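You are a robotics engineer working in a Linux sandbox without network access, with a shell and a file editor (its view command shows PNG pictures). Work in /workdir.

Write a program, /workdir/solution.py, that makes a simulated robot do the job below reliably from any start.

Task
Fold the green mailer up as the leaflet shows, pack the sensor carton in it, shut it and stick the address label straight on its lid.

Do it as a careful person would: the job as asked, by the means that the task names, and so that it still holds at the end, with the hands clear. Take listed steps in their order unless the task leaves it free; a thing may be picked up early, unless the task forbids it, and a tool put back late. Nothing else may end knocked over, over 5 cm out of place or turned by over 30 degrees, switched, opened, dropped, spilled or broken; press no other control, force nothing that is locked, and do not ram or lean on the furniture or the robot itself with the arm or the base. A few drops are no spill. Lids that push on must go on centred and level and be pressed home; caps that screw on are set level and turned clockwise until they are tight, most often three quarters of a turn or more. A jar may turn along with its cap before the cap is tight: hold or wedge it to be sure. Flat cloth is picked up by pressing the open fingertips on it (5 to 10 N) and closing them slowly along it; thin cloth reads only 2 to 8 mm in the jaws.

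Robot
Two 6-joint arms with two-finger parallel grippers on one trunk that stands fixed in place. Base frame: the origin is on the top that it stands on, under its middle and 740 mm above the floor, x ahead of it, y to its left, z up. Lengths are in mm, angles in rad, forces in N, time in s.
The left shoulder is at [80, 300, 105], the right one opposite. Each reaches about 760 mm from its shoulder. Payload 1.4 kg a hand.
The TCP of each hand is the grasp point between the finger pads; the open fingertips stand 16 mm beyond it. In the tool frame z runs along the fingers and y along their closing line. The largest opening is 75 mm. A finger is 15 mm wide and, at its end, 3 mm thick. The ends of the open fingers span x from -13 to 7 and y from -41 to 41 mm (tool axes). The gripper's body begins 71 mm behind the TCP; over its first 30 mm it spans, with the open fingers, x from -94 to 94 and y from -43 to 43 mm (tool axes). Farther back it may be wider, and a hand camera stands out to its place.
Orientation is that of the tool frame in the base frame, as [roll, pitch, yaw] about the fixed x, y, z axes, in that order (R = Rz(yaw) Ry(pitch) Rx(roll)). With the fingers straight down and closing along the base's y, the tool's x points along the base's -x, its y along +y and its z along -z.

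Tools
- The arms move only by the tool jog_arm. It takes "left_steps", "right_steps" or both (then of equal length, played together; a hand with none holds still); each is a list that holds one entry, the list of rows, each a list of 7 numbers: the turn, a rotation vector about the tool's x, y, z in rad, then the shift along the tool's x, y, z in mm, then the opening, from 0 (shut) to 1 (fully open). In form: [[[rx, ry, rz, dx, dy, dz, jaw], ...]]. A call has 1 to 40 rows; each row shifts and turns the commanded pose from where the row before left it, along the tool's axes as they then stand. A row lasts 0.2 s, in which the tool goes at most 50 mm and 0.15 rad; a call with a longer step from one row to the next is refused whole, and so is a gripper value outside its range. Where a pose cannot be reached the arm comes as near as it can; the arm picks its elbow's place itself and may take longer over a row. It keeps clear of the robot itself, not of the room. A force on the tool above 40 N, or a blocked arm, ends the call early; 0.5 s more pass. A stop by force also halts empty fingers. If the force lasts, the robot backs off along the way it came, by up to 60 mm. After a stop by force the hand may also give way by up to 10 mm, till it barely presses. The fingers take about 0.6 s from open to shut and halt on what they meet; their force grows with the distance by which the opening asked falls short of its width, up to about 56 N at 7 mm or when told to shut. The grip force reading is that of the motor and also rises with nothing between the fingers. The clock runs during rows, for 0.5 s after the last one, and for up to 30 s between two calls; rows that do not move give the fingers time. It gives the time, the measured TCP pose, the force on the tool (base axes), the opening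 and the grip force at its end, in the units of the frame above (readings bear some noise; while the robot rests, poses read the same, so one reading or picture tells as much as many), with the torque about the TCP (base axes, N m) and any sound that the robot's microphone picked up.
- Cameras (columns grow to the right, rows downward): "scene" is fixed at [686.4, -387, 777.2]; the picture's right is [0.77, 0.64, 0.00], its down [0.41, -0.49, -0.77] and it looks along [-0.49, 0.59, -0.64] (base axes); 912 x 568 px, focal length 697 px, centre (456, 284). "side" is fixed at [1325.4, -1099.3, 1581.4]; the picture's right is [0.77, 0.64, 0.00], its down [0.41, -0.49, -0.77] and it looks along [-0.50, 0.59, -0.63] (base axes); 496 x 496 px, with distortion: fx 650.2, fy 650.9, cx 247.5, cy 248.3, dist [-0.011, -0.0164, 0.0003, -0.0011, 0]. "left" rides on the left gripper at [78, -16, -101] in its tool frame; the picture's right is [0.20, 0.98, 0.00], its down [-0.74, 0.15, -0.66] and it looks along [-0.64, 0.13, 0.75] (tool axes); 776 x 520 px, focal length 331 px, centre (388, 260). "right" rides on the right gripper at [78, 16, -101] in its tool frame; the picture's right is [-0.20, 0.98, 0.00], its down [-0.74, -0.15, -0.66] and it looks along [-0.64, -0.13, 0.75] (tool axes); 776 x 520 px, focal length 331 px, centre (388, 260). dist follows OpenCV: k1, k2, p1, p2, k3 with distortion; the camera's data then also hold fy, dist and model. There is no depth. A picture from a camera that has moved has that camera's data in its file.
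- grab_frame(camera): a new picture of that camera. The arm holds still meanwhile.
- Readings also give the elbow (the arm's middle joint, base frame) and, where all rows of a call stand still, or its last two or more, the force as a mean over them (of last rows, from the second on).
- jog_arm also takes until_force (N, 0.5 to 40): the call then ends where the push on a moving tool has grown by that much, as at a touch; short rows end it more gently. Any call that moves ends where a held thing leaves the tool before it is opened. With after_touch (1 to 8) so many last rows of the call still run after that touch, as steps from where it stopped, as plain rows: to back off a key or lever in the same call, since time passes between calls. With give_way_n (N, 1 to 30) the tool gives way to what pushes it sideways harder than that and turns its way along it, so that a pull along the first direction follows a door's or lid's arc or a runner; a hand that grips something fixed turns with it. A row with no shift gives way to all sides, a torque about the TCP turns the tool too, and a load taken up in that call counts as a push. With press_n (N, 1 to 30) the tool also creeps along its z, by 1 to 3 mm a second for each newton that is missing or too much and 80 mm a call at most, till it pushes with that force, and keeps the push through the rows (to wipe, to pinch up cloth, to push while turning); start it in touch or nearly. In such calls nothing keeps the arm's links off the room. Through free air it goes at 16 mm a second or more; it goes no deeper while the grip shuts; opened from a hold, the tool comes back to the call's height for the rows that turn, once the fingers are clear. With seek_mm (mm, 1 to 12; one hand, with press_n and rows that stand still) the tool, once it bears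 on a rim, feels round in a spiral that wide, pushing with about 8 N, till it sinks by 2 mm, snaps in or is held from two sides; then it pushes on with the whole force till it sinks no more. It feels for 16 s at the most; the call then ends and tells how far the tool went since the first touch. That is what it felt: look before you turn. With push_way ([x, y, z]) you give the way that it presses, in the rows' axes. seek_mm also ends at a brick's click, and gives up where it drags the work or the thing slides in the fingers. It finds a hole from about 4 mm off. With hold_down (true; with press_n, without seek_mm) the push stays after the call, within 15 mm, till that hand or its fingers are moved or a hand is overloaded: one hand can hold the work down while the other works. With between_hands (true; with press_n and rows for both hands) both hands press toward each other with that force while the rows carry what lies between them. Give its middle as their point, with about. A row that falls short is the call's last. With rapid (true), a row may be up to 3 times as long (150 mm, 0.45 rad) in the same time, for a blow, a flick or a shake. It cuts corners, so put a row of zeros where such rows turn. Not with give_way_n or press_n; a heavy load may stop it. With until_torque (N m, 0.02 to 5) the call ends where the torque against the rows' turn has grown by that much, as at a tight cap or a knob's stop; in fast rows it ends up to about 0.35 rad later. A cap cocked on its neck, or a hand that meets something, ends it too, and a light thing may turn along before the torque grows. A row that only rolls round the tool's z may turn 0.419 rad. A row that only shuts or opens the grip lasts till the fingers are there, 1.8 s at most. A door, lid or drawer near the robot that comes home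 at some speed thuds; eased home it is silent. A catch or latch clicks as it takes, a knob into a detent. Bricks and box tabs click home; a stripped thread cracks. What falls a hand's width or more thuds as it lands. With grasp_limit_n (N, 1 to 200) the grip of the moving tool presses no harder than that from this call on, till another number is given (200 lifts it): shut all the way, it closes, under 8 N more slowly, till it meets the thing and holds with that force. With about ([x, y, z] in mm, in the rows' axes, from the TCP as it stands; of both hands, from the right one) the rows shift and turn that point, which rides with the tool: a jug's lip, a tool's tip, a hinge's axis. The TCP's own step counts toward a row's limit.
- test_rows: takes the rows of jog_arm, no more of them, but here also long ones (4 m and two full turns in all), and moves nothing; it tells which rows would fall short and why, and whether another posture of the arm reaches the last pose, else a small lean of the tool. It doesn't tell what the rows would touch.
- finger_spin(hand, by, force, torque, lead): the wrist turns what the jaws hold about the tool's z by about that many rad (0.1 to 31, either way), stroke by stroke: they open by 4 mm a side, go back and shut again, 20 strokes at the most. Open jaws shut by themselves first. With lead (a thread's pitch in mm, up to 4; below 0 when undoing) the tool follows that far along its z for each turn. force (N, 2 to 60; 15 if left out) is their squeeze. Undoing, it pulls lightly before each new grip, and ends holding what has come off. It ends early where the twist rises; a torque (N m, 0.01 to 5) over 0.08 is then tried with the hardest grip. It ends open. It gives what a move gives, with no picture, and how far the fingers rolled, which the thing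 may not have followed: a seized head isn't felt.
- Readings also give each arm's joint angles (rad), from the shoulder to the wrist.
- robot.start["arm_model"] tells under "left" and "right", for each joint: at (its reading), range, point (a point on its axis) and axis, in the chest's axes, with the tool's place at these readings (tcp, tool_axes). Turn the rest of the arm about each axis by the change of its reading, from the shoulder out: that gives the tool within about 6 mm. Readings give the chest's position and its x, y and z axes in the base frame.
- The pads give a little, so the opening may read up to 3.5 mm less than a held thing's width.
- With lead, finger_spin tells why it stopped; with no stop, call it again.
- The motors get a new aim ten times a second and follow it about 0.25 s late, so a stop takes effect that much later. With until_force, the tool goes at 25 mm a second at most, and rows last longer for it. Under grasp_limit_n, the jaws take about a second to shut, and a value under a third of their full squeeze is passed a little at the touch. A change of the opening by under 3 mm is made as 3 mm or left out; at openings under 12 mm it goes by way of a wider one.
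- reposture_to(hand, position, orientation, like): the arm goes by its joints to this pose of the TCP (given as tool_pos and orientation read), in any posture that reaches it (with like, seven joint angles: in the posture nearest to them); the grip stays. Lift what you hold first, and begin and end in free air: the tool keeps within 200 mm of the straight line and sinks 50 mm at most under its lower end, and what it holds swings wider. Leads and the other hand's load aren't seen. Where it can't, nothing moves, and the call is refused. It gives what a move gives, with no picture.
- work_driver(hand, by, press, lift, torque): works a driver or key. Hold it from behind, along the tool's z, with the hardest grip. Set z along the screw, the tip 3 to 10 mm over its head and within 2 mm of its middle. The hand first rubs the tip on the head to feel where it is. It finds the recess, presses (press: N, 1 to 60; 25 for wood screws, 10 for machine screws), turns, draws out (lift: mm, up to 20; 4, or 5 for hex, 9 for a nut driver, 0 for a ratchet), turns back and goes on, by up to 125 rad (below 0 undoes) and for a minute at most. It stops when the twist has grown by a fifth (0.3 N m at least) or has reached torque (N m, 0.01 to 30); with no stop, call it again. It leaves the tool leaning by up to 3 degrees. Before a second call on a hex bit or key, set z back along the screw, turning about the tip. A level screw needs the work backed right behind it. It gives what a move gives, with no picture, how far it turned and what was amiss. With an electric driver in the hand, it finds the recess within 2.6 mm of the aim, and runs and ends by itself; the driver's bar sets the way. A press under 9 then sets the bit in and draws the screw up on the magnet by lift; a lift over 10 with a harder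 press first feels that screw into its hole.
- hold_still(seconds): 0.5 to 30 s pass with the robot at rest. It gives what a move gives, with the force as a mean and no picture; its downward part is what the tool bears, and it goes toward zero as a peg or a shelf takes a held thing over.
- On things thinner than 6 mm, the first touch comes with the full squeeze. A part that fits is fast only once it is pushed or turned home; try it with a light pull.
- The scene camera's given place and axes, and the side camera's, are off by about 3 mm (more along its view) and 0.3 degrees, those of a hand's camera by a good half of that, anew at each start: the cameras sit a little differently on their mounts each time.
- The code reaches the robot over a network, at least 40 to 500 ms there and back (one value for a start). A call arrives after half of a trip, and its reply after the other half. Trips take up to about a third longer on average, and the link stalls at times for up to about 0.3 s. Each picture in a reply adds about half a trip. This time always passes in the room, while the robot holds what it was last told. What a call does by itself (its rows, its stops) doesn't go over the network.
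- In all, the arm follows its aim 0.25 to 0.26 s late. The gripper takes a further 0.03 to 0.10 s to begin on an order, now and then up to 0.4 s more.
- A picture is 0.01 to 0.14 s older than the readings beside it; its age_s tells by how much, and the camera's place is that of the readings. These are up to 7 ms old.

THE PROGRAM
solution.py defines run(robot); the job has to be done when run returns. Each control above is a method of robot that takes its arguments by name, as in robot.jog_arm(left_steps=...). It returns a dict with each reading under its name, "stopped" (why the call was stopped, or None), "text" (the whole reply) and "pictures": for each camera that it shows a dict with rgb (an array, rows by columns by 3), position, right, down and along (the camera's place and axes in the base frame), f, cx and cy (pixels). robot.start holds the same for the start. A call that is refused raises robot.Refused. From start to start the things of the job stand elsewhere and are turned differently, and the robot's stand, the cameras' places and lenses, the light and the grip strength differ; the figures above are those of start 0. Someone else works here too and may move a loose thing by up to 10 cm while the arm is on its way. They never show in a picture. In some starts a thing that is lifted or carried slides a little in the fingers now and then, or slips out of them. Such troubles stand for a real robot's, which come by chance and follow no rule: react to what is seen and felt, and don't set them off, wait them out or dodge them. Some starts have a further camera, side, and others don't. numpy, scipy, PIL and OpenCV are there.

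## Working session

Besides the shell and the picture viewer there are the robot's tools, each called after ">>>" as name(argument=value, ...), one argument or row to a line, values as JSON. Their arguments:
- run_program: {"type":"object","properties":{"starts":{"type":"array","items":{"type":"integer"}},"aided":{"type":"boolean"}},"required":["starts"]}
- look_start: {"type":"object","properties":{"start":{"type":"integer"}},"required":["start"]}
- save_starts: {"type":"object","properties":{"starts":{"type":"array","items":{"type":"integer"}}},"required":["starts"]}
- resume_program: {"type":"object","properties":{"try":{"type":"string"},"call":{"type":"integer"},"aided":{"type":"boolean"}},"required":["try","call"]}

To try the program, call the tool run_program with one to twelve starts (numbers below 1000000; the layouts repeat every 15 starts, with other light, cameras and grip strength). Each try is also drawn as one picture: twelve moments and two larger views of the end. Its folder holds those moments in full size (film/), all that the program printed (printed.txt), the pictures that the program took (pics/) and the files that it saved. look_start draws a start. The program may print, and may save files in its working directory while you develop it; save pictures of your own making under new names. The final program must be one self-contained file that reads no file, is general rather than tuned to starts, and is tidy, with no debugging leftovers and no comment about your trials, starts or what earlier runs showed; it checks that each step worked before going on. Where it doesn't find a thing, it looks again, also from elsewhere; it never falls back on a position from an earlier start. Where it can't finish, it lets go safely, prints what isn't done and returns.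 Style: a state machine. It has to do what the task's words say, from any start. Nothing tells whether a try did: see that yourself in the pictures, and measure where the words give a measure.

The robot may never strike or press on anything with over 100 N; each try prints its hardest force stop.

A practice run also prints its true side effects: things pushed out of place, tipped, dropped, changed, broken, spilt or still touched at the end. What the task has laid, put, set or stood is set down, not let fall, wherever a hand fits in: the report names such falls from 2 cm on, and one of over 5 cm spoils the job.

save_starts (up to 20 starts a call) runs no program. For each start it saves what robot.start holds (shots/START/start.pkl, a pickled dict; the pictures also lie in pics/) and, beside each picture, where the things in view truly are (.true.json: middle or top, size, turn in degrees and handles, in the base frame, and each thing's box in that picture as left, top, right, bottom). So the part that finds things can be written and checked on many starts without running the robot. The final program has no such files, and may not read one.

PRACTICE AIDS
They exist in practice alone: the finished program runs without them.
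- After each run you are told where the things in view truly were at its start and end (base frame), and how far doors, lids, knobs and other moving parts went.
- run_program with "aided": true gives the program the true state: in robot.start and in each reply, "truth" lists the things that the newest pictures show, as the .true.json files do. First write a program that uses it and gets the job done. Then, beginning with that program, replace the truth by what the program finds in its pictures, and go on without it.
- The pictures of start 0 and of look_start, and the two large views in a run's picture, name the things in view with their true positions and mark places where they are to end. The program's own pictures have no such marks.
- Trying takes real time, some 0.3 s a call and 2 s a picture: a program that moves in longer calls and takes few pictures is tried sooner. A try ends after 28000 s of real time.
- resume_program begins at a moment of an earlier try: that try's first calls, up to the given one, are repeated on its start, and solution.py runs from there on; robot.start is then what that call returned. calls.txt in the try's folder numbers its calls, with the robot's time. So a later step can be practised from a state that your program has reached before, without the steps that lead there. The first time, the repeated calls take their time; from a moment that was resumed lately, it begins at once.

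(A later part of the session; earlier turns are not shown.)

```bash
cd /workdir; cut -c1-170 runs/044_start1/printed.txt | head -70; ls runs/044_start1/pics | tail -40 | tr '\n' ' '
```

```text
  crease the wings {'left':('left',30,1),'right':('right',30,1)} l [  24.7 -402.5  144.2] F[-0.  0.  0.] gap 0.0/45  | [ 328.    5. -179.] 0 c296
   look 0 l [36 46] err [-1.4 -1.1  0.1]
   look 1 r [49 52] err [-1.5 -0.4 -0. ]
  step 2 l [ -58.8 -106.1  131.7] F[1. 1. 0.] gap 23.9/0  | [ 328.    5. -179.] 0 c302
   r [-58.2 106.3 134.1] F[0. 0. 0.] gap 23.9/0  | [ 328.    5. -179.] 0 c302
  step 3 l [ -58.2 -105.8  130.9] F[1. 0. 0.] gap 1.9/59 w-=3 | [ 327.    5. -180.] 0 c303
   r [-58.  105.8 133.4] F[ 1. -1.  1.] gap 1.9/59 w-=3 | [ 327.    5. -180.] 0 c303
  step 7 l [-32.4 -81.6 132.1] F[-0.  1.  1.] gap 1.9/59 w-=87 w+=84 | [327.   6. 179.] 0 c304
   r [-29.9  81.1 134.5] F[-0. -2.  0.] gap 1.9/59 w-=87 w+=84 | [327.   6. 179.] 0 c304
  step 12 l [ -10.5 -120.9  155.7] F[ 1. -1. -1.] gap 20.1/0 w-=50 w+=47 | [328.   6. 179.] 0 c306
   r [ -8.8 119.3 157.1] F[0. 0. 0.] gap 20.1/0 w-=50 w+=47 | [328.   6. 179.] 0 c306
   look 2 slr [269 280] err [ 0.9 -0.1  0.1]
CHECKPOINT wings 309
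   look 5 l [169 180] err [ 0.4 -0.4  0.2]
  brace the mailer (15,45,135) l [ 22.3 -95.7 101. ] F[0. 0. 1.] gap 0.0/33 w-=50 w+=47 | [328.   6. 179.] 0 c313
  braces l [ 25.3 -92.4  51.7] F[-1.  2. 17.] gap 0.0/34 w-=49 w+=47 | [329.   5. 179.] 0 c317
   look 6 r [67 77] err [-0.4  0.4  0.1]
  crease the tuck flap (((-250,0),-46,1),100) r [-62.8  33.3 232.3] F[-0. -1. -0.] gap 23.9/0 w-=49 w+=47 | [329.   5. 179.] 0 c322
  gripped r [-59.5   1.7 193.7] F[-0.  1.  1.] gap 2.2/59 w-=49 w+=47 TU=-2 | [329.   5. 179.] 0 c324
  folded r [-49.6   3.6 168.7] F[-3. -1.  0.] gap 2.2/59 LI=-5 w-=49 w+=47 TU=99 | [330.   5. 179.] 1 c325
   look 7 sr [140 153] err [-0.2 -0.9 -0.2]
CHECKPOINT crease 329
   look 9 r [27 29] err [-0.1 -0.3  0. ]
  press the flap's crease (0,46,1) r [-44.1   4.6 233. ] F[1. 1. 1.] gap 48.0/0 w-=49 w+=47 TU=57 | [330.   4. 179.] 0 c333
  pinch 2 r [-49.6   6.8 182.8] F[2. 1. 2.] gap 48.0/0 LI=7 w-=49 w+=47 TU=61 | [330.   4. 179.] 0 c338
  pinch 3 r [-58.5  10.2 171.1] F[1. 0. 6.] gap 48.0/0 LI=12 w-=49 w+=47 TU=58 | [330.   4. 179.] 0 c340
  pinch 4 r [-57.4  10.2 170.2] F[-1. -1. 14.] gap 48.0/0 LI=12 w-=49 w+=47 TU=58 | [330.   4. 179.] 0 c342
  pinch 5 r [-55.4   9.3 169.7] F[-2. -5. 20.] gap 45.0/1 LI=12 w-=49 w+=47 TU=58 | [330.   4. 179.] 0 c344
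  pinch 6 r [-66.1   7.4 173.5] F[-1. -5. 12.] gap 23.2/0 LI=2 w-=49 w+=47 TU=58 | [330.   5. 179.] 0 c346
  pinch 7 r [-65.6  -0.6 143.3] F[0. 0. 0.] gap 0.6/0 LI=4 w-=49 w+=47 TU=57 | [330.   5. 179.] 0 c348
   look 16 sr [  0 112] err [42.9 -0.3 13. ] BA-3 TU+38
   ADOPT
  rest w-=48 w+=47 TU=57 | [287.   5. 166.] 0 c355
CHECKPOINT pinch 355
  put the wings in {'left':('left',10,30,225),'right':('right',0,45,225)} l [  22.3 -118.9   78.5] F[ 0.  0. -1.] gap 0.0/34 w-=48 w+=47 TU=57 | [287.   5. 166.] 0 c357
   look 20 l [127 131] err [-0.8 -0.4 -0.5]
   look 21 r [75 80] err [-0.8 -0.  -0.5]
  step 2 l [ -49.2 -104.3  139.4] F[ 1. -0.  0.] gap 0.0/34 w-=48 w+=47 TU=57 | [287.   5. 166.] 0 c364
   r [-45.8 105.  138.9] F[ 2. -1.  0.] gap 0.0/45 w-=48 w+=47 TU=57 | [287.   5. 166.] 0 c364
  step 3 l [ -39.7 -101.7  139.1] F[ 2. -0.  0.] gap 0.0/34 w-=48 w+=47 TU=57 | [287.   5. 166.] 0 c366
   r [-35.7 100.4 138.5] F[1. 0. 0.] gap 0.0/45 w-=48 w+=47 TU=57 | [287.   5. 166.] 0 c366
  step 4 l [-27.7 -93.1 137.8] F[1. 1. 0.] gap 0.0/34 LI=2 w-=55 w+=53 TU=57 | [278.   8. 167.] 0 c368
   r [-25.7  93.7 139.8] F[ 1. -0. -0.] gap 0.0/45 LI=2 w-=55 w+=53 TU=57 | [278.   8. 167.] 0 c368
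  step 5 l [-18.3 -83.7 139.7] F[-1.  0. -0.] gap 0.0/33 LI=3 w-=57 w+=53 TU=57 | [258.  10. 164.] 0 c370
   r [-17.4  85.7 141.7] F[ 1. -1. -0.] gap 0.0/46 LI=3 w-=57 w+=53 TU=57 | [258.  10. 164.] 0 c370
  step 6 l [ -9.3 -71.8 142.8] F[2. 0. 1.] gap 0.0/34 LI=2 w-=51 w+=47 TU=57 | [238.   8. 165.] 0 c372
   r [-14.9  73.5 146.4] F[ 1.  0. -0.] gap 0.0/45 LI=2 w-=51 w+=47 TU=57 | [238.   8. 165.] 0 c372
  step 7 l [ -7.4 -65.2 144.7] F[1. 1. 0.] gap 0.0/34 LI=2 w-=51 w+=47 TU=57 | [234.   4. 165.] 0 c374
   r [-16.9  61.4 154.4] F[ 1. -0. -0.] gap 0.0/45 LI=2 w-=51 w+=47 TU=57 | [234.   4. 165.] 0 c374
  step 8 l [  4.4 -66.4 133.2] F[ 1. -0. -0.] gap 0.0/34 LI=4 w-=50 w+=47 TU=57 | [228.   2. 165.] 0 c376
   r [ -5.6  65.9 140.2] F[ 0. -1. -0.] gap 0.0/45 LI=4 w-=50 w+=47 TU=57 | [228.   2. 165.] 0 c376
  step 9 l [ 13.4 -67.4 122.6] F[-0. -0. -0.] gap 0.0/34 LI=4 w-=52 w+=47 TU=57 | [221.   2. 163.] 0 c378
   r [  2.7  65.7 130.8] F[ 1. -0.  0.] gap 0.0/46 LI=4 w-=52 w+=47 TU=57 | [221.   2. 163.] 0 c378
  step 10 l [ 23.3 -68.1 111.3] F[ 0. -0. -0.] gap 0.0/34 LI=4 w-=52 w+=47 TU=57 | [212.   2. 161.] 0 c380
   r [ 10.1  66.4 120. ] F[ 1. -1. -0.] gap 0.0/45 LI=4 w-=52 w+=47 TU=57 | [212.   2. 161.] 0 c380
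  step 11 l [ 29.2 -68.7  98.1] F[1. 0. 1.] gap 0.0/33 LI=4 w-=54 w+=47 TU=57 | [206.   2. 160.] 0 c382
   r [ 16.8  66.8 108.3] F[ 1. -0.  1.] gap 0.0/45 LI=4 w-=54 w+=47 TU=57 | [206.   2. 160.] 0 c382
  step 12 l [ 34.5 -69.9  85.3] F[-0. -0.  0.] gap 0.0/34 LI=3 w-=50 w+=47 TU=57 | [201.   3. 158.] 0 c384
   r [21.5 67.8 94.9] F[2. 0. 1.] gap 0.0/45 LI=3 w-=50 w+=47 TU=57 | [201.   3. 158.] 0 c384
  step 13 l [ 38.2 -70.6  76.9] F[ 1. -0.  0.] gap 0.0/34 LI=2 w-=50 w+=47 TU=57 | [199.   3. 157.] 0 c386
   r [22.3 69.  86.3] F[ 0. -1.  1.] gap 0.0/46 LI=2 w-=50 w+=47 TU=57 | [199.   3. 157.] 0 c386
  step 14 l [ 38.5 -70.   67.2] F[1. 0. 1.] gap 0.0/34 LI=2 w-=49 w+=47 TU=57 | [198.   5. 156.] 0 c388
   r [24.3 67.5 78.7] F[ 0. -1.  1.] gap 0.0/45 LI=2 w-=49 w+=47 TU=57 | [198.   5. 156.] 0 c388
  off l [  45.8 -109.2   84.6] F[-2.  0.  0.] gap 0.0/34 LI=2 w-=49 w+=47 TU=57 | [198.   5. 156.] 0 c391
  off r [ 29.  102.5 101.6] F[-1.  0. -1.] gap 0.0/45 LI=2 w-=49 w+=47 TU=57 | [197.   5. 156.] 0 c392
  end LI=2 w-=49 w+=47 TU=57 | [197.   5. 156.] 0 c393
CHECKPOINT in 393
405_left.json 405_left.png 408_scene.json 408_scene.png 409_right.json 409_right.png 410_scene.json 410_scene.png 411_right.json 411_right.png 417_left.json 417_left.png 420_right.json 420_right.png 422_right.json 422_right.png 424_right.json 424_right.png 426_right.json 426_right.png 428_right.json 428_right.png 430_right.json 430_right.png 432_right.json 432_right.png 435_right.json 435_right.png 437_right.json 437_right.png 439_right.json 439_right.png 441_right.json 441_right.png 443_right.json 443_right.png 445_right.json 445_right.png 447_right.json 447_right.png 
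```

View /workdir/runs/044_start1/film.png

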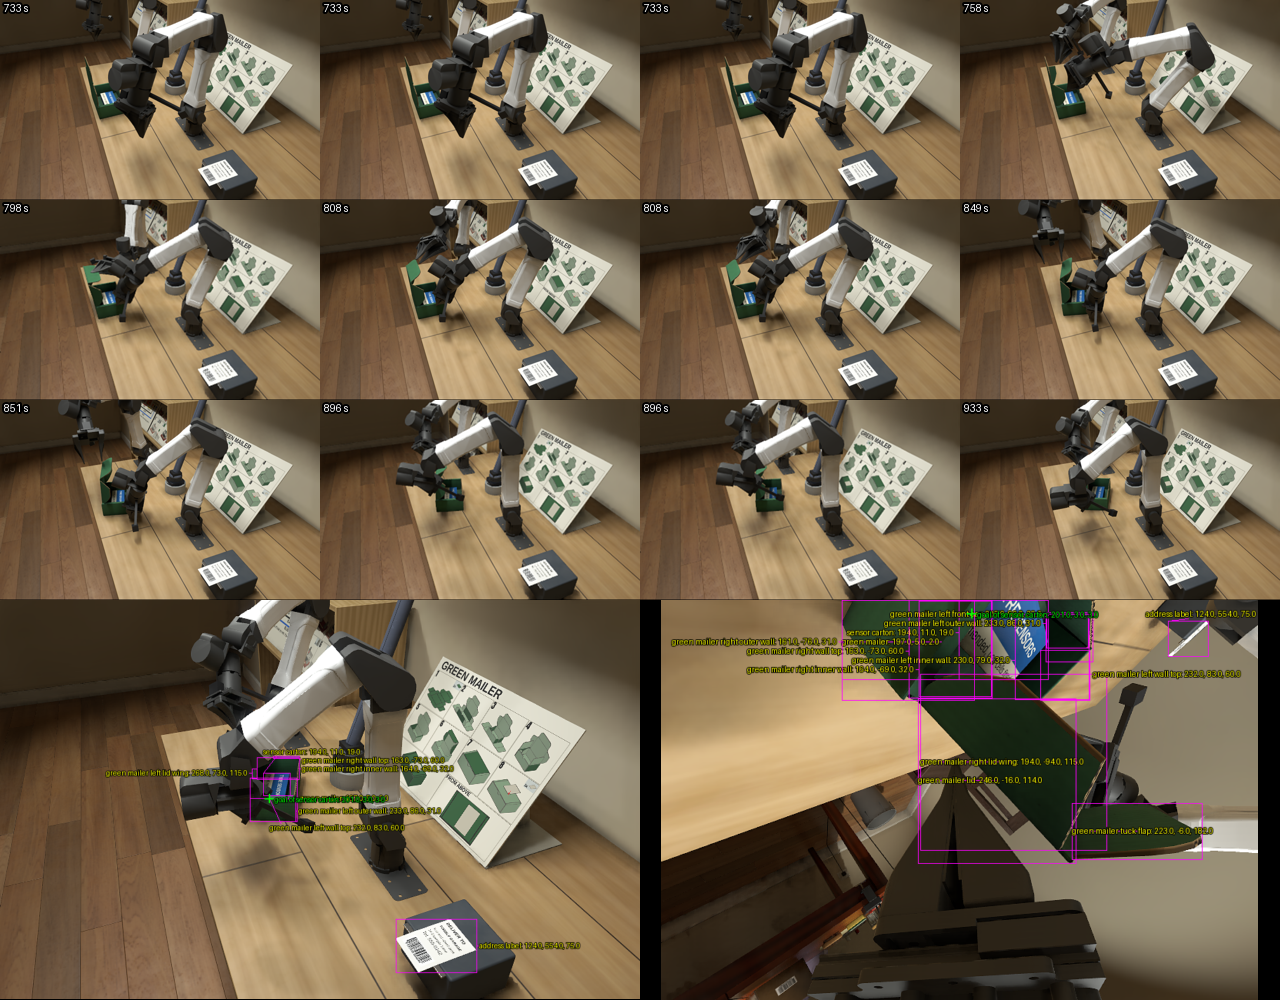

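```bash
cd /workdir; ls runs/044_start1/pics/*.png | xargs -n1 basename | tr '\n' ' '; cat dev/mont.py
```

```text
352_scene.png 354_left.png 357_right.png 363_scene.png 364_left.png 365_right.png 369_left.png 377_right.png 385_scene.png 386_right.png 389_right.png 395_left.png 397_left.png 399_left.png 401_left.png 403_left.png 405_left.png 408_scene.png 409_right.png 410_scene.png 411_right.png 417_left.png 420_right.png 422_right.png 424_right.png 426_right.png 428_right.png 430_right.png 432_right.png 435_right.png 437_right.png 439_right.png 441_right.png 443_right.png 445_right.png 447_right.png import sys,pickle,cv2,numpy as np,glob
def mont(ims,cols,w,out,tags=None):
    T=[]
    for i,im in enumerate(ims):
        h=int(w*520/776); s=min(w/im.shape[1],h/im.shape[0]); t=np.zeros((h,w,3),np.uint8)
        r=cv2.resize(im,None,fx=s,fy=s,interpolation=cv2.INTER_AREA if s<1 else cv2.INTER_CUBIC); t[:r.shape[0],:r.shape[1]]=r[:h,:w]
        cv2.putText(t,str(tags[i] if tags else i),(4,16),0,.55,(0,255,255),1,cv2.LINE_AA); T.append(t)
    while len(T)%cols: T.append(T[0]*0)
    cv2.imwrite(out,np.vstack([np.hstack(T[i:i+cols]) for i in range(0,len(T),cols)]))
def last(k=-1): return sorted(glob.glob('/workdir/runs/*'))[k]
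def load(d=None):
    d=d or last()
    if not d.startswith('/'): d=glob.glob(f'/workdir/runs/{d}*')[0]
    return pickle.load(open(d+'/log.pkl','rb'))
if __name__=='__main__':
    a=sys.argv[1:]; L=load(a[0] if a and a[0]!='-' else None)
    cols=int(a[1]) if len(a)>1 else 3; w=int(a[2]) if len(a)>2 else 500
    idx=eval(a[3]) if len(a)>3 else range(len(L))
    mont([np.ascontiguousarray(L[i]['pic']['rgb'][...,::-1]) for i in idx],cols,w,'/workdir/v/m.png',[f"{i} {L[i]['tag']}" for i in idx])
```

```bash
cd /workdir/dev; python3 mont.py 044 3 500 "range(10,16)"
```

```text
(no output)
```

View /workdir/v/m.png

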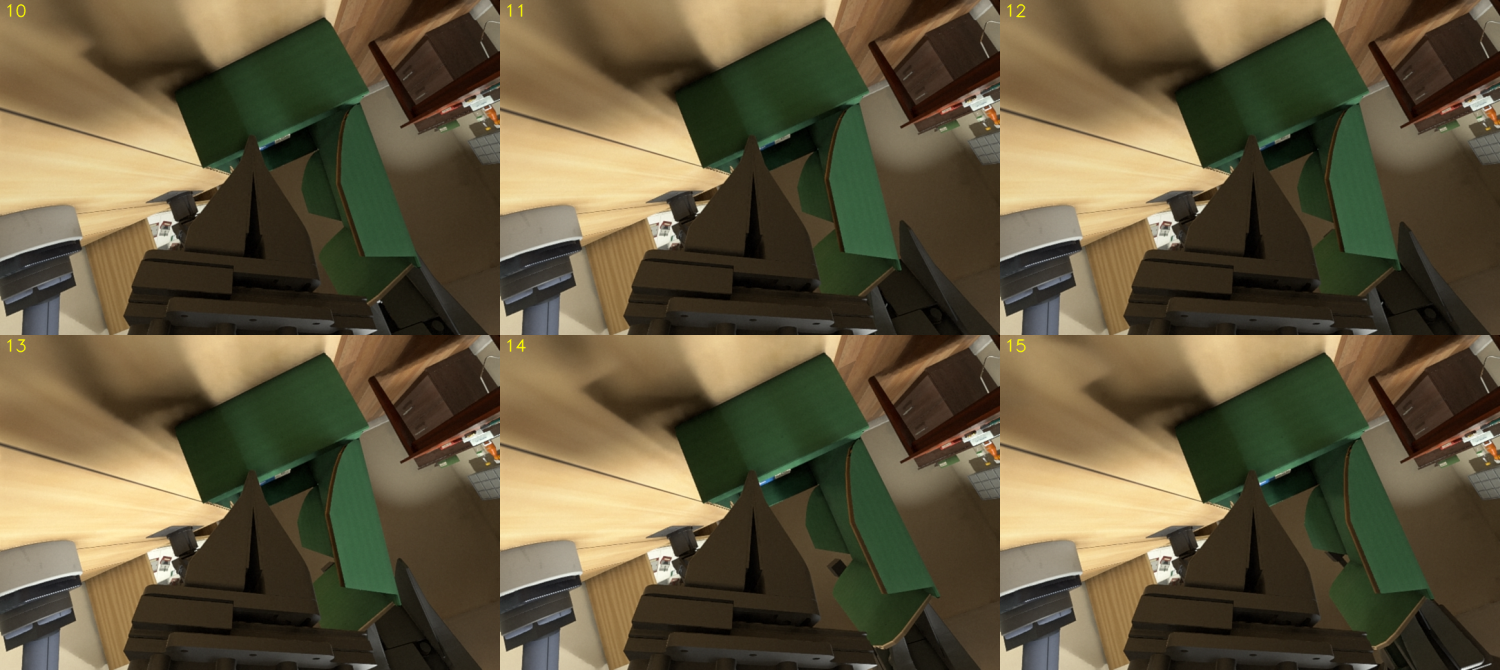

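```bash
cd /workdir; cat src/a_geom.py src/c_motion.py
```

```text
import cv2
import numpy as np
from scipy.ndimage import map_coordinates
from scipy.spatial import ConvexHull, cKDTree
from scipy.spatial.transform import Rotation

LEFT, RIGHT = "left", "right"
HANDS = (LEFT, RIGHT)
X, Y, Z = np.eye(3)


# ---------------------------------------------------------------- geometry

def vec(*v):
    return np.array(v, float)


def unit(v):
    return np.asarray(v, float) / np.linalg.norm(v)


def sin(degrees):
    return np.sin(np.radians(degrees))


def cos(degrees):
    return np.cos(np.radians(degrees))


def cross(a, b):
    return vec(a[1] * b[2] - a[2] * b[1], a[2] * b[0] - a[0] * b[2], a[0] * b[1] - a[1] * b[0])


def rotv(v):
    return cv2.Rodrigues(np.asarray(v, float))[0]


def logv(R):
    return Rotation.from_matrix(R).as_rotvec()


def rot(axis, degrees):
    return rotv(np.asarray(axis, float) * np.radians(degrees))


def frame(p=(0, 0, 0), R=np.eye(3), blank=np.eye(4)):
    T = blank.copy()
    T[:3, :3], T[:3, 3] = R, p
    return T


def inv(T):
    return frame(-T[:3, :3].T @ T[:3, 3], T[:3, :3].T)


def apply(T, points):
    return np.asarray(points, float) @ T[:3, :3].T + T[:3, 3]


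def turn_about(point, axis, degrees):
    R = rot(axis, degrees)
    return frame(point - R @ point, R)


def blend(A, B, t):
    R = A[:3, :3] @ rotv(t * logv(A[:3, :3].T @ B[:3, :3]))
    return frame(A[:3, 3] * (1 - t) + B[:3, 3] * t, R)


def orthonormal(M):
    u, _, vt = np.linalg.svd(M)
    return u @ vt


def attitude(along, camera_side):
    """Tool axes with the fingers pointing `along` and the camera toward `camera_side`."""
    z = unit(along)
    x = unit(camera_side - z * (z @ camera_side))
    return np.array([x, cross(z, x), z]).T


def aimed(heading, pitch, roll):
    """Tool axes with the fingers toward `heading`, `pitch` under the level; the camera is on top at roll 0."""
    return rot(Z, heading) @ rot(Y, 90 + pitch) @ rot(Z, 180 + roll)


def placed(point, R, tool_point):
    """The tool pose with axes R that puts `tool_point` (tool frame) at `point`."""
    return frame(np.asarray(point, float) - R @ np.asarray(tool_point, float), R)


def cuboid(xs, ys, zs):
    return np.array([(x, y, z) for x in xs for y in ys for z in zs], float)


# ---------------------------------------------------------------- the arms

JOINTS = [0, 1, 3, 4, 5, 6]
SERVO_STIFFNESS = vec(80, 80, 80, 10, 10, 10)  # N m / rad
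TIP = vec(-3, 0, 16)                           # middle of the fingertips, tool frame
BALL = np.array([unit(p) for p in cuboid((-1, 0, 1), (-1, 0, 1), (-1, 0, 1)) if p.any()])


class Arm:
    """Kinematics of one arm, in terms of its readings."""

    def __init__(self, start, hand):
        model, chest = start["arm_model"][hand], vec(*start["chest position"])
        self.home = np.array(model["at"])[JOINTS]
        self.limits = np.array(model["range"])[JOINTS]
        self.points = np.array(model["point"])[JOINTS] + chest
        self.axes = np.array([unit(a) for a in np.array(model["axis"])[JOINTS]])
        self.tool = frame(model["tcp"] + chest, orthonormal(np.array(model["tool_axes"]).T))
        self.camera_y = -18 if hand == LEFT else 18
        self.parts = {}
        self.limits[1, 0] = -0.9    # the upper arm doesn't lean far back
        self.limits[2] = 0.35, 2.8  # the elbow is neither straight nor folded onto the arm
        wrist = self.points[5] + self.axes[5] * ((self.points[4] - self.points[5]) @ self.axes[5])
        self.wrist = apply(inv(self.tool), wrist)
        self.radial, self.across = np.cross(self.axes[1], Z), np.cross(self.axes[5], self.axes[4])
        self.plane = [self.flat(point) for point in (*self.points[1:4], wrist)]

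    def chain(self, q):
        """The tool pose, and a point on and the direction of each joint's axis."""
        T, points, axes = np.eye(4), [], []
        for p, a, d in zip(self.points, self.axes, q - self.home):
            points.append(apply(T, p))
            axes.append(T[:3, :3] @ a)
            R = rotv(a * d)
            T = T @ frame(p - R @ p, R)
        return T @ self.tool, np.array(points), np.array(axes)

    def pose(self, q):
        return self.chain(q)[0]

    def jacobian(self, q):
        T, points, axes = self.chain(q)
        return T, np.vstack([np.cross(axes, T[:3, 3] - points).T, axes.T])

    def flat(self, point):
        """A place in the arm's plane at its home readings, as reach + 1j * height."""
        return (point - self.points[0]) @ self.radial + 1j * point[2]

    def solve(self, T):
        """The joint angles for pose T, stops aside; None if it is too far."""
        wrist = apply(T, self.wrist) - self.points[0]
        swing = np.angle((wrist[0] + 1j * wrist[1]) / (self.radial[0] + 1j * self.radial[1]))
        R = rotv(-swing * Z) @ T[:3, :3] @ self.tool[:3, :3].T
        now, home = R @ self.axes[5], self.axes[5]
        yaw = np.arcsin(home @ self.axes[1]) - np.arcsin(np.clip(now @ self.axes[1], -1, 1))
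        yaw *= np.sign(self.across @ self.axes[1])
        pitch = -np.angle((now @ self.radial + 1j * now[2]) / (home @ self.radial + 1j * home[2]))
        shoulder, elbow, knuckle, rest = self.plane
        goal = (np.hypot(*wrist[:2]) + 1j * (wrist[2] + self.points[0][2])
                - (rest - knuckle) * np.exp(-1j * pitch) - shoulder)
        upper, fore = elbow - shoulder, knuckle - elbow
        cosine = (abs(goal) ** 2 + abs(upper) ** 2 - abs(fore) ** 2) / (2 * abs(goal) * abs(upper))
        if abs(cosine) > 1:
            return None
        raised = goal / abs(goal) * abs(upper) * np.exp(1j * np.arccos(cosine))
        first, second = -np.angle(raised / upper), -np.angle((goal - raised) / fore)
        rolled = (rotv(pitch * self.axes[1]) @ rotv(yaw * self.axes[4])).T @ R @ self.axes[4]
        roll = np.arctan2(rolled @ self.across, rolled @ self.axes[4])
        turns = vec(swing * self.axes[0][2], first, second - first, pitch - second, yaw, roll)
        middle = self.limits.mean(1)
        return middle + (self.home + turns - middle + np.pi) % (2 * np.pi) - np.pi

    def margin(self, q):
        """The least distance of the joints from their stops."""
        return -np.inf if q is None else np.minimum(q - self.limits[:, 0], self.limits[:, 1] - q).min()

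    def weight_torques(self, q):
        """Rough torques (N m) that the arm's own weight puts on its joints."""
        T, P, axes = self.chain(q)
        places = np.array([(P[1] + P[2]) / 2, (P[2] + P[3]) / 2, P[3], P[4], P[5], apply(T, (-44, 0, -90))])
        masses, borne_by = vec(1.4, 1.0, 0.4, 0.4, 0.4, 0.7), vec(1, 2, 3, 3, 4, 5)
        borne = masses * (borne_by >= np.arange(6)[:, None])
        levers = borne @ places - borne.sum(1)[:, None] * P
        return 9.8e-3 * (levers[:, 0] * axes[:, 1] - levers[:, 1] * axes[:, 0])

    def hand_parts(self, gap):
        """The convex bodies (tool frame) that cover the two fingers, the rail, the motor and the camera."""
        gap = round(gap)
        if gap not in self.parts:
            tip = np.array([(4, 0, 16), (-9, 0, 16), (4, 3, 16), (-9, 3, 16), (5, 0, -17), (-40, 0, -17),
                            (5, 8, -17), (-40, 8, -17)], float) + (0, gap / 2, 0)
            root = np.array([(5, 0, -17), (-40, 0, -17), (5, 8, -17), (-40, 8, -17), (5, -2, -52), (5, 27, -42),
                             (-108, -2, -52), (-108, 34, -44)], float) + (0, gap / 2, 0)
            half, mirror = max(56, gap / 2 + 45), (1, -1, 1)
            self.parts[gap] = [Body(points) for points in (
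                tip, tip * mirror, root, root * mirror, cuboid((-100, 5), (-half, half), (-82, -50)),
                cuboid((-76, -16), (-30, 30), (-215, -82)), cuboid((-16, 80), (-24, 24), (-124, -108)),
                BALL * 22 + (86, self.camera_y, -111))]
        return self.parts[gap]

    def links(self, joint_points):
        """The foot and the links as capsules: two ends and a radius each."""
        P = joint_points
        return [(P[0] * (1, 1, 0) + 30 * Z, P[1], 52), (P[1], P[2], 48), (P[2], P[3], 68), (P[3], P[5], 48)]


class Body:
    """A convex body."""

    def __init__(self, points):
        hull = ConvexHull(points)
        self.corners, self.planes = points[hull.vertices], np.unique(hull.equations.round(4), axis=0)
        pairs = self.corners[:, None], self.corners[None]
        spots = np.vstack([(pairs[0] * t + pairs[1] * (1 - t)).reshape(-1, 3) for t in (0, 0.2, 0.4)])
        self.cloud = np.vstack([self.corners, spots[np.unique((spots / 16).round(), axis=0, return_index=True)[1]]])

    def distance(self, points):
        return (points @ self.planes[:, :3].T + self.planes[:, 3]).max(1).min()


def capsule_distance(points, a, b, radius):
    along = np.clip((points - a) @ (b - a) / ((b - a) @ (b - a)), 0, 1)
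    return np.linalg.norm(points - a - along[:, None] * (b - a), axis=1).min() - radius


# ---------------------------------------------------------------- the mailer
# Mailer frame: origin on the table under the middle of the base, x toward the front wall, z up.
# Sides are named by the sign of y.

CARD = 3.0
HALF_DEPTH, HALF_WIDTH = 56.5, 88.0
WALL = 58.0
SIDES = (1, -1)


class Panel:
    """One stiff panel of the blank; it folds upward about its crease."""

    def __init__(self, parent, crease, outward, corners, cut):
        self.parent = parent
        self.crease = vec(*crease, CARD / 2)
        self.outward = vec(*outward, 0)
        self.axis = np.cross(self.outward, Z)
        self.corners = np.array(corners, float)
        self.length = ((self.corners - crease) @ outward).max()
        self.stiffness = 0.031 * np.ptp(self.corners @ self.axis[:2])  # N mm / degree
        middle = self.corners.mean(0)
        self.spots, self.normals = np.zeros((0, 3)), np.zeros((0, 3))
        for line in cut:
            line = np.array(line, float)
            for a, b in zip(line, line[1:]):
                count = int(np.linalg.norm(b - a) / 4)
                along = unit(b - a)
                normal = vec(along[1], -along[0], 0)
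                normal *= np.sign(normal[:2] @ (a - middle))
                spots = a + (b - a) * ((np.arange(count) + 0.5) / max(count, 1))[:, None]
                self.spots = np.vstack([self.spots, np.c_[spots, np.zeros(count)]])
                self.normals = np.vstack([self.normals, np.tile(normal, (count, 1))])
        hull = cv2.convexHull(self.corners.astype(np.float32))[:, 0].astype(float)
        edges = np.roll(hull, -1, 0) - hull
        inward = np.c_[-edges[:, 1], edges[:, 0]] / np.linalg.norm(edges, axis=1)[:, None]
        self.fence = inward, (inward * hull).sum(1)
        low, high = hull.min(0), hull.max(0)
        grid = cuboid(np.arange(low[0], high[0], 12), np.arange(low[1], high[1], 12), [0])[:, :2]
        rim = [a + e * t for a, e in zip(hull, edges) for t in np.arange(0, 1, 7 / np.linalg.norm(e))]
        cloud = np.vstack([grid[self.depth_inside(grid) > 4], rim])
        self.cloud = np.c_[cloud, np.full(len(cloud), CARD / 2)]

    def depth_inside(self, xy):
        return (xy @ self.fence[0].T - self.fence[1]).min(-1)


def make_panels():
    def both(half):
        return half + [(u, -v) for u, v in half[::-1]]

    def each(*lines):
        return [[(u, s * v) for u, v in line] for line in lines for s in SIDES]

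    tuck = [(-225, 73.3), (-258, 72.6), (-267.4, 69.2), (-273.2, 63), (-276.5, 55)]
    panels = {
        "base": Panel(None, (0, 0), (1, 0), both([(-56.5, 88), (56.5, 88)]),
                      each([(19, 80.0), (41, 80.0)], [(-19, 80.0), (-41, 80.0)])),
        "front": Panel("base", (56.5, 0), (1, 0), both([(56.5, 85), (114.5, 85)]),
                       each([(114.5, 12), (114.5, 84)])),
        "back": Panel("base", (-56.5, 0), (-1, 0), both([(-56.5, 85), (-115, 85)]), []),
        "lid": Panel("back", (-115, 0), (-1, 0), both([(-115, 77), (-225, 77)]), []),
        "tuck": Panel("lid", (-225, 0), (-1, 0), both(tuck), [both(tuck)]),
    }
    for s in SIDES:
        def side(points):
            return [(u, s * v) for u, v in points]

        for wall, f in (("front", 1), ("back", -1)):
            ear = side([(f * u, v) for u, v in
                        [(112.5, 85), (111, 113), (97, 138), (63.5, 138), (60.5, 135), (60, 85)]])
            panels[wall + " ear", s] = Panel(wall, (0, s * 85), (0, s), ear, [ear])
        outer = side([(58.2, 88), (58.2, 146.4), (-58.2, 146.4), (-58.2, 88)])
        panels["outer", s] = Panel("base", (0, s * 88), (0, s), outer, [outer[:2], outer[2:]])
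        panels["top", s] = Panel(("outer", s), (0, s * 146.4), (0, s),
                                 side([(54, 146.4), (54, 153), (-54, 153), (-54, 146.4)]), [])
        inner = side([(54, 153), (51.1, 209.6), (-51.1, 209.6), (-54, 153)])
        panels["inner", s] = Panel(("top", s), (0, s * 153), (0, s), inner,
                                   [side([(54, 153), (51.1, 209.6), (41, 209.6)]), side([(19, 209.6), (-19, 209.6)]),
                                    side([(-41, 209.6), (-51.1, 209.6), (-54, 153)])])
        wing = side([(-218.3, 77), (-201.3, 126.7), (-164, 126.7), (-155, 121.5), (-142.6, 113), (-128.8, 101),
                     (-118.6, 85.3), (-117, 77)])
        panels["wing", s] = Panel("lid", (0, s * 77), (0, s), wing, [wing[:-1]])
    return panels


PANELS = make_panels()
CREASES = list(PANELS)[1:]


def panel_frames(base, angles):
    """For each panel the motion that takes it from the flat blank to where it is."""
    frames = {"base": base}
    for name in CREASES:
        panel = PANELS[name]
        frames[name] = frames[panel.parent] @ turn_about(panel.crease, panel.axis, angles[name])
    return frames


def panels_hit(frames, eye, points):
    """For each panel, how far along the rays from `eye` (1 = at `points`) it is met; inf for a miss."""
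    hits = {}
    for name, T in frames.items():
        back = inv(T)
        start, ends = apply(back, eye), apply(back, points)
        face = CARD if start[2] > CARD / 2 else 0.0
        rays = ends - start
        t = (face - start[2]) / np.where(np.abs(rays[:, 2]) < 1e-9, 1e-9, rays[:, 2])
        inside = PANELS[name].depth_inside(start[:2] + rays[:, :2] * t[:, None]) > 0
        hits[name] = np.where(inside & (t > 0), t, np.inf)
    return hits
from b_vision import *
from itertools import islice, product


# ---------------------------------------------------------------- moving

class Failed(Exception):
    """A step did not work."""


class Crowded(Failed):
    """The robot wants more room between its arms."""


class Step:
    """A true pose of the tool, its opening, and what it is to exert there (N at `point`, N mm).

    For planning it also tells how the mailer will then stand and which panels may be touched.
    """

    def __init__(self, pose, gap=0.0, force=(0, 0, 0), point=TIP, torque=(0, 0, 0), frames=None, touch=()):
        self.pose, self.gap, self.frames, self.touch = pose, gap, frames, touch
        self.force, self.point, self.torque = force, point, torque

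    def wrench(self):
        return np.r_[self.force, cross(self.pose[:3, :3] @ self.point, self.force) + self.torque]
< truncated lines 358-370 >
...cell.parking[name], 0))
        tool, points, _ = cell.tracker.true_chain(name, q)
        self.other_links = cell.arms[name].links(points)
        self.other_hand = apply(tool, np.vstack([part.cloud for part in cell.arms[name].hand_parts(gap)]))

    def over_table(self, points):
        return np.maximum(points[..., 2], points[..., 0] - self.cell.table_edge - 5).min()

    def clearances(self, q, gap):
        """Room (mm) of the fingertips to the things, of the rest of the arm to them, and to the robot."""
        tool, points, axes = self.cell.tracker.true_chain(self.hand, q)
        parts, links = self.arm.hand_parts(gap), self.arm.links(points)
        local = apply(inv(tool), self.cloud)
        local = np.vstack([local[np.abs(local + 90 * Z).max(1) < 170], 999 * Z])
        rooms = [min(part.distance(local) - CARD / 2, self.over_table(apply(tool, part.cloud))) for part in parts]
        rooms += [min(capsule_distance(self.cloud, *link), self.over_table(link[1]) - link[2]) for link in links[1:]]
        corners = apply(tool, np.vstack([part.corners for part in parts[2:]]))
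        spine = np.vstack([a + (b - a) * np.linspace(0, 1, 7)[:, None] for a, b, _ in links[2:]])
        local = apply(inv(tool), self.other_hand)
        other = [part.distance(local) for part in parts]
        other += [capsule_distance(self.other_hand, *link) for link in links[2:]]
        other += [min(capsule_distance(corners, *link), capsule_distance(spine, *link) - 50) for link in self.other_links]
        own = [capsule_distance(corners, *capsule) for capsule in MAST + links[:2]]
        own += [capsule_distance(spine, *capsule) - 50 for capsule in MAST]
        own.append((points[5] - points[0]) @ cross(axes[1], Z) - 60)
        return min(rooms[:2]), min(rooms[2:]), min(min(own) - 5, (min(other) - self.cell.berth) / 2.5)

    def room(self, q, gap):
        return min(self.clearances(q, gap))

    def route(self, start, goal, gap, wanted=18.0):
        """Joint waypoints from start to goal that keep clear, by growing a tree from each end."""
        reach = vec(400, 400, 350, 220, 220, 110)
        ends = [(q, min(wanted, self.room(q, gap) - 1)) for q in (start, goal)]

        def length(a, b):
            return np.linalg.norm((a - b) * reach, axis=-1)

        def clear_up_to(a, b, widening=0.12):
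            last, count = a, int(length(a, b) / 14) + 1
            for q in a + (b - a) * (np.arange(1, count + 1) / count)[:, None]:
                need = min([wanted] + [least + widening * length(q, end) for end, least in ends])
                if self.room(q, gap) < need:
                    return last, False
                last = q
            return b, True

        def shortened(way):
            result, at = [], 0
            while at < len(way) - 1:
                at = next((i for i in range(len(way) - 1, at + 1, -1) if clear_up_to(way[at], way[i])[1]), at + 1)
                result.append(way[at])
            return result

        def drawn_back(q):
            pose = self.arm.pose(q)
            shifts = [-pose[:3, 2] * 45, 45 * Z, 80 * Z - pose[:3, 2] * 40, -pose[:3, 2] * 110]
            ends = [self.arm.solve(frame(shift) @ pose) for shift in shifts]
            return [[q]] + [[q, end] for end in ends if self.arm.margin(end) > 0.03 and clear_up_to(q, end, 0.02)[1]]

        if clear_up_to(start, goal)[1]:
            return [goal]
        trees = [drawn_back(start), drawn_back(goal)]
        for first, second in sorted(product(*trees), key=lambda pair: len(pair[0] + pair[1])):
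            if clear_up_to(first[-1], second[-1])[1]:
                return shortened(first + second[::-1])
        random = np.random.default_rng(0)
        low, high = (self.arm.limits + (0.08, -0.08)).T
        for attempt in range(250):
            centre = start + (goal - start) * random.random()
            aim = np.clip(centre + random.standard_normal(6) * (50 + attempt) / reach, low, high)
            ways = []
            for tree in trees if attempt % 2 else trees[::-1]:
                way = tree[length(np.array([way[-1] for way in tree]), aim).argmin()]
                aim, arrived = clear_up_to(way[-1], aim)
                if aim is way[-1]:
                    break
                tree.append(way + [aim])
                ways.append(tree[-1])
            if len(ways) == 2 and arrived:
                first, second = ways if attempt % 2 else ways[::-1]
                return shortened(first + second[-2::-1])
        if wanted > 5:
            return self.route(start, goal, gap, wanted / 2.2)
        raise Failed("found no free way for the %s arm" % self.hand)


BERTHS = (5, 25, 40, 60)  # mm kept from the other arm; the next is tried when the robot wants more


def opposite(hand):
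    return RIGHT if hand == LEFT else LEFT


PARKING = {hand: frame((290, y, 160), attitude(vec(0.3, 0, -1), vec(-1, y / 400, 0)))
           for hand, y in ((LEFT, 410), (RIGHT, -410))}


class Cell:
    """The robot, moved by true poses, and what is known of the things around it."""

    def __init__(self, robot):
        self.robot, self.readings = robot, robot.start
        self.arms = {hand: Arm(robot.start, hand) for hand in HANDS}
        self.tracker = Tracker(self.arms)
        self.aim = {hand: read_pose(robot.start, hand) for hand in HANDS}
        self.opening = {hand: self.gap(hand) for hand in HANDS}
        self.berth = BERTHS[0]
        self.correction = {hand: np.zeros(3) for hand in HANDS}
        self.things, self.table_edge, self.holding, self.adrift = {}, np.inf, {}, set()
        self.parking = {hand: self.arms[hand].solve(PARKING[hand]) for hand in HANDS}

    def joints(self, hand):
        return read_joints(self.readings, hand)

    def pose(self, hand):
        return self.tracker.true_pose(self.readings, hand)

    def gap(self, hand):
        return self.readings[hand + "_finger_gap"]

    def view(self, camera):
        view = View(camera, self.robot.grab_frame(camera=camera)["pictures"][camera], self.readings)
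        self.tracker.locate(view)
        return view

    def where(self, hand):
        return self.joints(hand), self.gap(hand)

    def planned_joints(self, hand, step):
        q = self.arms[hand].solve(step.pose)
        return None if q is None else q - self.tracker[hand, "zero"]

    def rate(self, hand, steps, floor=0.0):
        """The least room (about mm) that these steps leave, to things, to the robot and to the joints' stops."""
        checked, worst = [], np.inf
        for step in steps:
            q = self.planned_joints(hand, step)
            worst = min(worst, np.degrees(self.arms[hand].margin(q)) - 3)
            if worst < floor:
                return -np.inf
            checked.append((q, step))
        for q, step in checked[::-2] + checked[-2::-2]:
            tips, rest, robot = Obstacles(self, hand, step.frames, skip=step.touch).clearances(q, step.gap)
            worst = min(worst, rest + 2, robot)
            if worst < floor:
                return -np.inf
        return worst

    def ranked(self, steps_of, options, count=1, ample=14.0):
        """The best few of options (bonus, hand, details), by the room that `steps_of(*details)` leave plus bonus."""
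        found = []
        for bonus, hand, details in sorted(options, key=lambda option: -option[0]):
            bar = found[-1][0] if len(found) == count else -np.inf
            if ample + bonus > bar:
                score = bonus + min(ample, self.rate(hand, steps_of(*details), max(0.0, bar - bonus)))
                if score > bar:
                    found = sorted(found + [(score, hand, details)], key=lambda plan: -plan[0])[:count]
        return found

    def choose(self, what, steps_of, options):
        for _, hand, details in self.ranked(steps_of, options):
            return hand, details
        raise Failed("found no room to " + what)

    def aims(self, hand, steps):
        """The poses to command for these steps: soft joints need a lead to exert a force."""
        arm, result = self.arms[hand], []
        for step in steps:
            q = self.tracker.joints_for(hand, frame(self.correction[hand]) @ step.pose)
            if q is None:
                raise Failed("the %s arm can't reach a pose" % hand)
            lead = arm.jacobian(q)[1].T @ step.wrench() / 1000 / SERVO_STIFFNESS
            result.append((arm.pose(np.clip(q + lead, *(arm.limits + (0.01, -0.01)).T)), step.gap))
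        return result

    def as_rows(self, hand, aims):
        moves = [inv(before) @ pose for (before, _), (pose, _) in zip([(self.aim[hand], 0), *aims], aims)]
        return {hand + "_steps": [[np.r_[logv(move[:3, :3]), move[:3, 3], np.clip(gap / 75, 0, 1)].tolist()
                                   for move, (_, gap) in zip(moves, aims)]]}

    def passes(self, hand, aims):
        """Ask the robot whether it would let the hand go through these aims beside the other arm."""
        if opposite(hand) not in self.holding and self.parked(opposite(hand)):
            return True
        rows = self.as_rows(hand, aims[::-1 - len(aims) // 40][::-1])
        return "other arm" not in self.robot.test_rows(**rows)["text"]

    def play(self, aims, pace, turn=0.14, **options):
        """Run through the aims of one hand or both, by at most `pace` mm a row. False if it was stopped."""
        rows, last = {hand: [] for hand in aims}, {hand: (self.aim[hand], self.opening[hand]) for hand in aims}
        for index in range(max(map(len, aims.values()))):
            goals = {hand: way[min(index, len(way) - 1)] for hand, way in aims.items()}
            moves = [inv(last[hand][0]) @ goal[0] for hand, goal in goals.items()]
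            count = int(max(max(np.linalg.norm(M[:3, 3]) / pace, np.linalg.norm(logv(M[:3, :3])) / turn)
                            for M in moves)) + 1
            for hand, (pose, gap) in goals.items():
                before = last[hand][1] if min(last[hand][1], gap) > 12 else gap
                rows[hand] += [(blend(last[hand][0], pose, t), before * (1 - t) + gap * t)
                               for t in np.arange(1, count + 1) / count]
            last = goals
        for first in range(0, len(rows[hand]), 40):
            call = {}
            for hand in aims:
                part = rows[hand][first:first + 40]
                call.update(self.as_rows(hand, part))
                self.aim[hand], self.opening[hand] = part[-1]
            self.readings = self.robot.jog_arm(**call, **options)
            astray = [hand for hand in aims
                      if self.readings["stopped"] or hand + " hand out of reach" in self.readings["text"]]
            for hand in astray:
                self.aim[hand] = read_pose(self.readings, hand)
                self.adrift.add(hand)
            if astray:
                return False
        return True

    def anchor(self, hand):
        """After a stop the robot's aim is known only roughly: set it anew, in free air."""
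        if hand in self.adrift:
            aim = self.aim[hand]
            self.readings = self.robot.reposture_to(
                hand=hand, position=aim[:3, 3].tolist(), like=self.readings[hand + "_joint angles"],
                orientation=Rotation.from_matrix(aim[:3, :3]).as_euler("xyz").tolist())
            self.adrift.discard(hand)

    def move(self, hand, steps, pace=15, **options):
        return self.play({hand: self.aims(hand, steps)}, pace, **options)

    def trim(self, hand, step, axes=np.eye(3), times=2):
        """Correct this and the following commands by what the fingertips miss of a step, along the given axes."""
        for _ in range(times):
            miss = axes.T @ axes @ (apply(step.pose, TIP) - apply(self.pose(hand), TIP))
            if np.linalg.norm(miss) < 1.2:
                break
            miss *= min(1, 15 / np.linalg.norm(miss))
            self.correction[hand] += miss
            self.play({hand: [(frame(miss) @ self.aim[hand], self.opening[hand])]}, 10)

    def softness(self, hand, direction):
        """By how many mm the fingertips give way in a direction to a newton along it."""
        arm = self.arms[hand]
        torques = arm.jacobian(self.joints(hand))[1].T @ Step(self.aim[hand], force=direction).wrench()
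        return (torques ** 2 / SERVO_STIFFNESS).sum() / 1000

    def bear(self, hand, force):
        """Make the fingertips exert a further force where they are."""
        arm = self.arms[hand]
        q = arm.solve(self.aim[hand])
        lead = arm.jacobian(q)[1].T @ Step(self.aim[hand], force=force).wrench() / 1000 / SERVO_STIFFNESS
        self.play({hand: [(arm.pose(q + lead), self.opening[hand])]}, 10)

    def hold_down(self, hand, force, gap):
        """Press down until released; the fingers then open to `gap`."""
        self.holding[hand] = self.aim[hand], gap
        self.bear(hand, -force * Z)

    def release(self):
        while self.holding:
            hand, (unloaded, gap) = self.holding.popitem()
            self.play({hand: [(unloaded, self.opening[hand])]}, 10)
            self.draw_off(hand, gap, 45)

    def draw_off(self, hand, gap, distance):
        """Open the fingers where they are and draw them back."""
        self.opening[hand], aim = gap, self.aim[hand]
        self.play({hand: [(aim, gap)] * 3 + [(aim @ frame(-distance * Z), gap)]}, 15)

    def set_gap(self, hand, gap, **options):
        self.opening[hand] = gap
        return self.play({hand: [(self.aim[hand], gap)]}, 1, **options)

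    def travel(self, hand, pose, gap=0.0):
        """Go through free air to a pose."""
        arm, start = self.arms[hand], self.joints(hand)
        goal = self.tracker.joints_for(hand, pose)
        if goal is None:
            raise Failed("the %s arm can't reach a pose" % hand)
        obstacles = Obstacles(self, hand, other=self.where(opposite(hand)))
        for wanted in (18, 28, 40):
            way, aims = [start] + obstacles.route(start, goal, max(gap, self.gap(hand)), wanted), []
            for a, b in zip(way, way[1:]):
                count = int(np.abs((b - a) * (1.2, 1.2, 1, 1, 1, 1)).max() / 0.11) + 1
                aims += [(arm.pose(a + (b - a) * t), gap) for t in np.arange(1, count + 1) / count]
            if self.passes(hand, aims):
                break
        else:
            raise Crowded("the %s arm can't get past the other one" % hand)
        self.correction[hand][:] = 0
        if not self.play({hand: aims}, 48, 0.148):
            raise Failed("the %s arm met something on its way" % hand)
        self.anchor(hand)

    def parked(self, hand):
        return np.abs(self.joints(hand) - self.parking[hand]).max() < 0.15

    def park(self, hand):
        if hand not in self.holding and not self.parked(hand):
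            self.travel(hand, PARKING[hand])

    def wait(self, seconds):
        self.readings = self.robot.hold_still(seconds=max(0.5, seconds))
```

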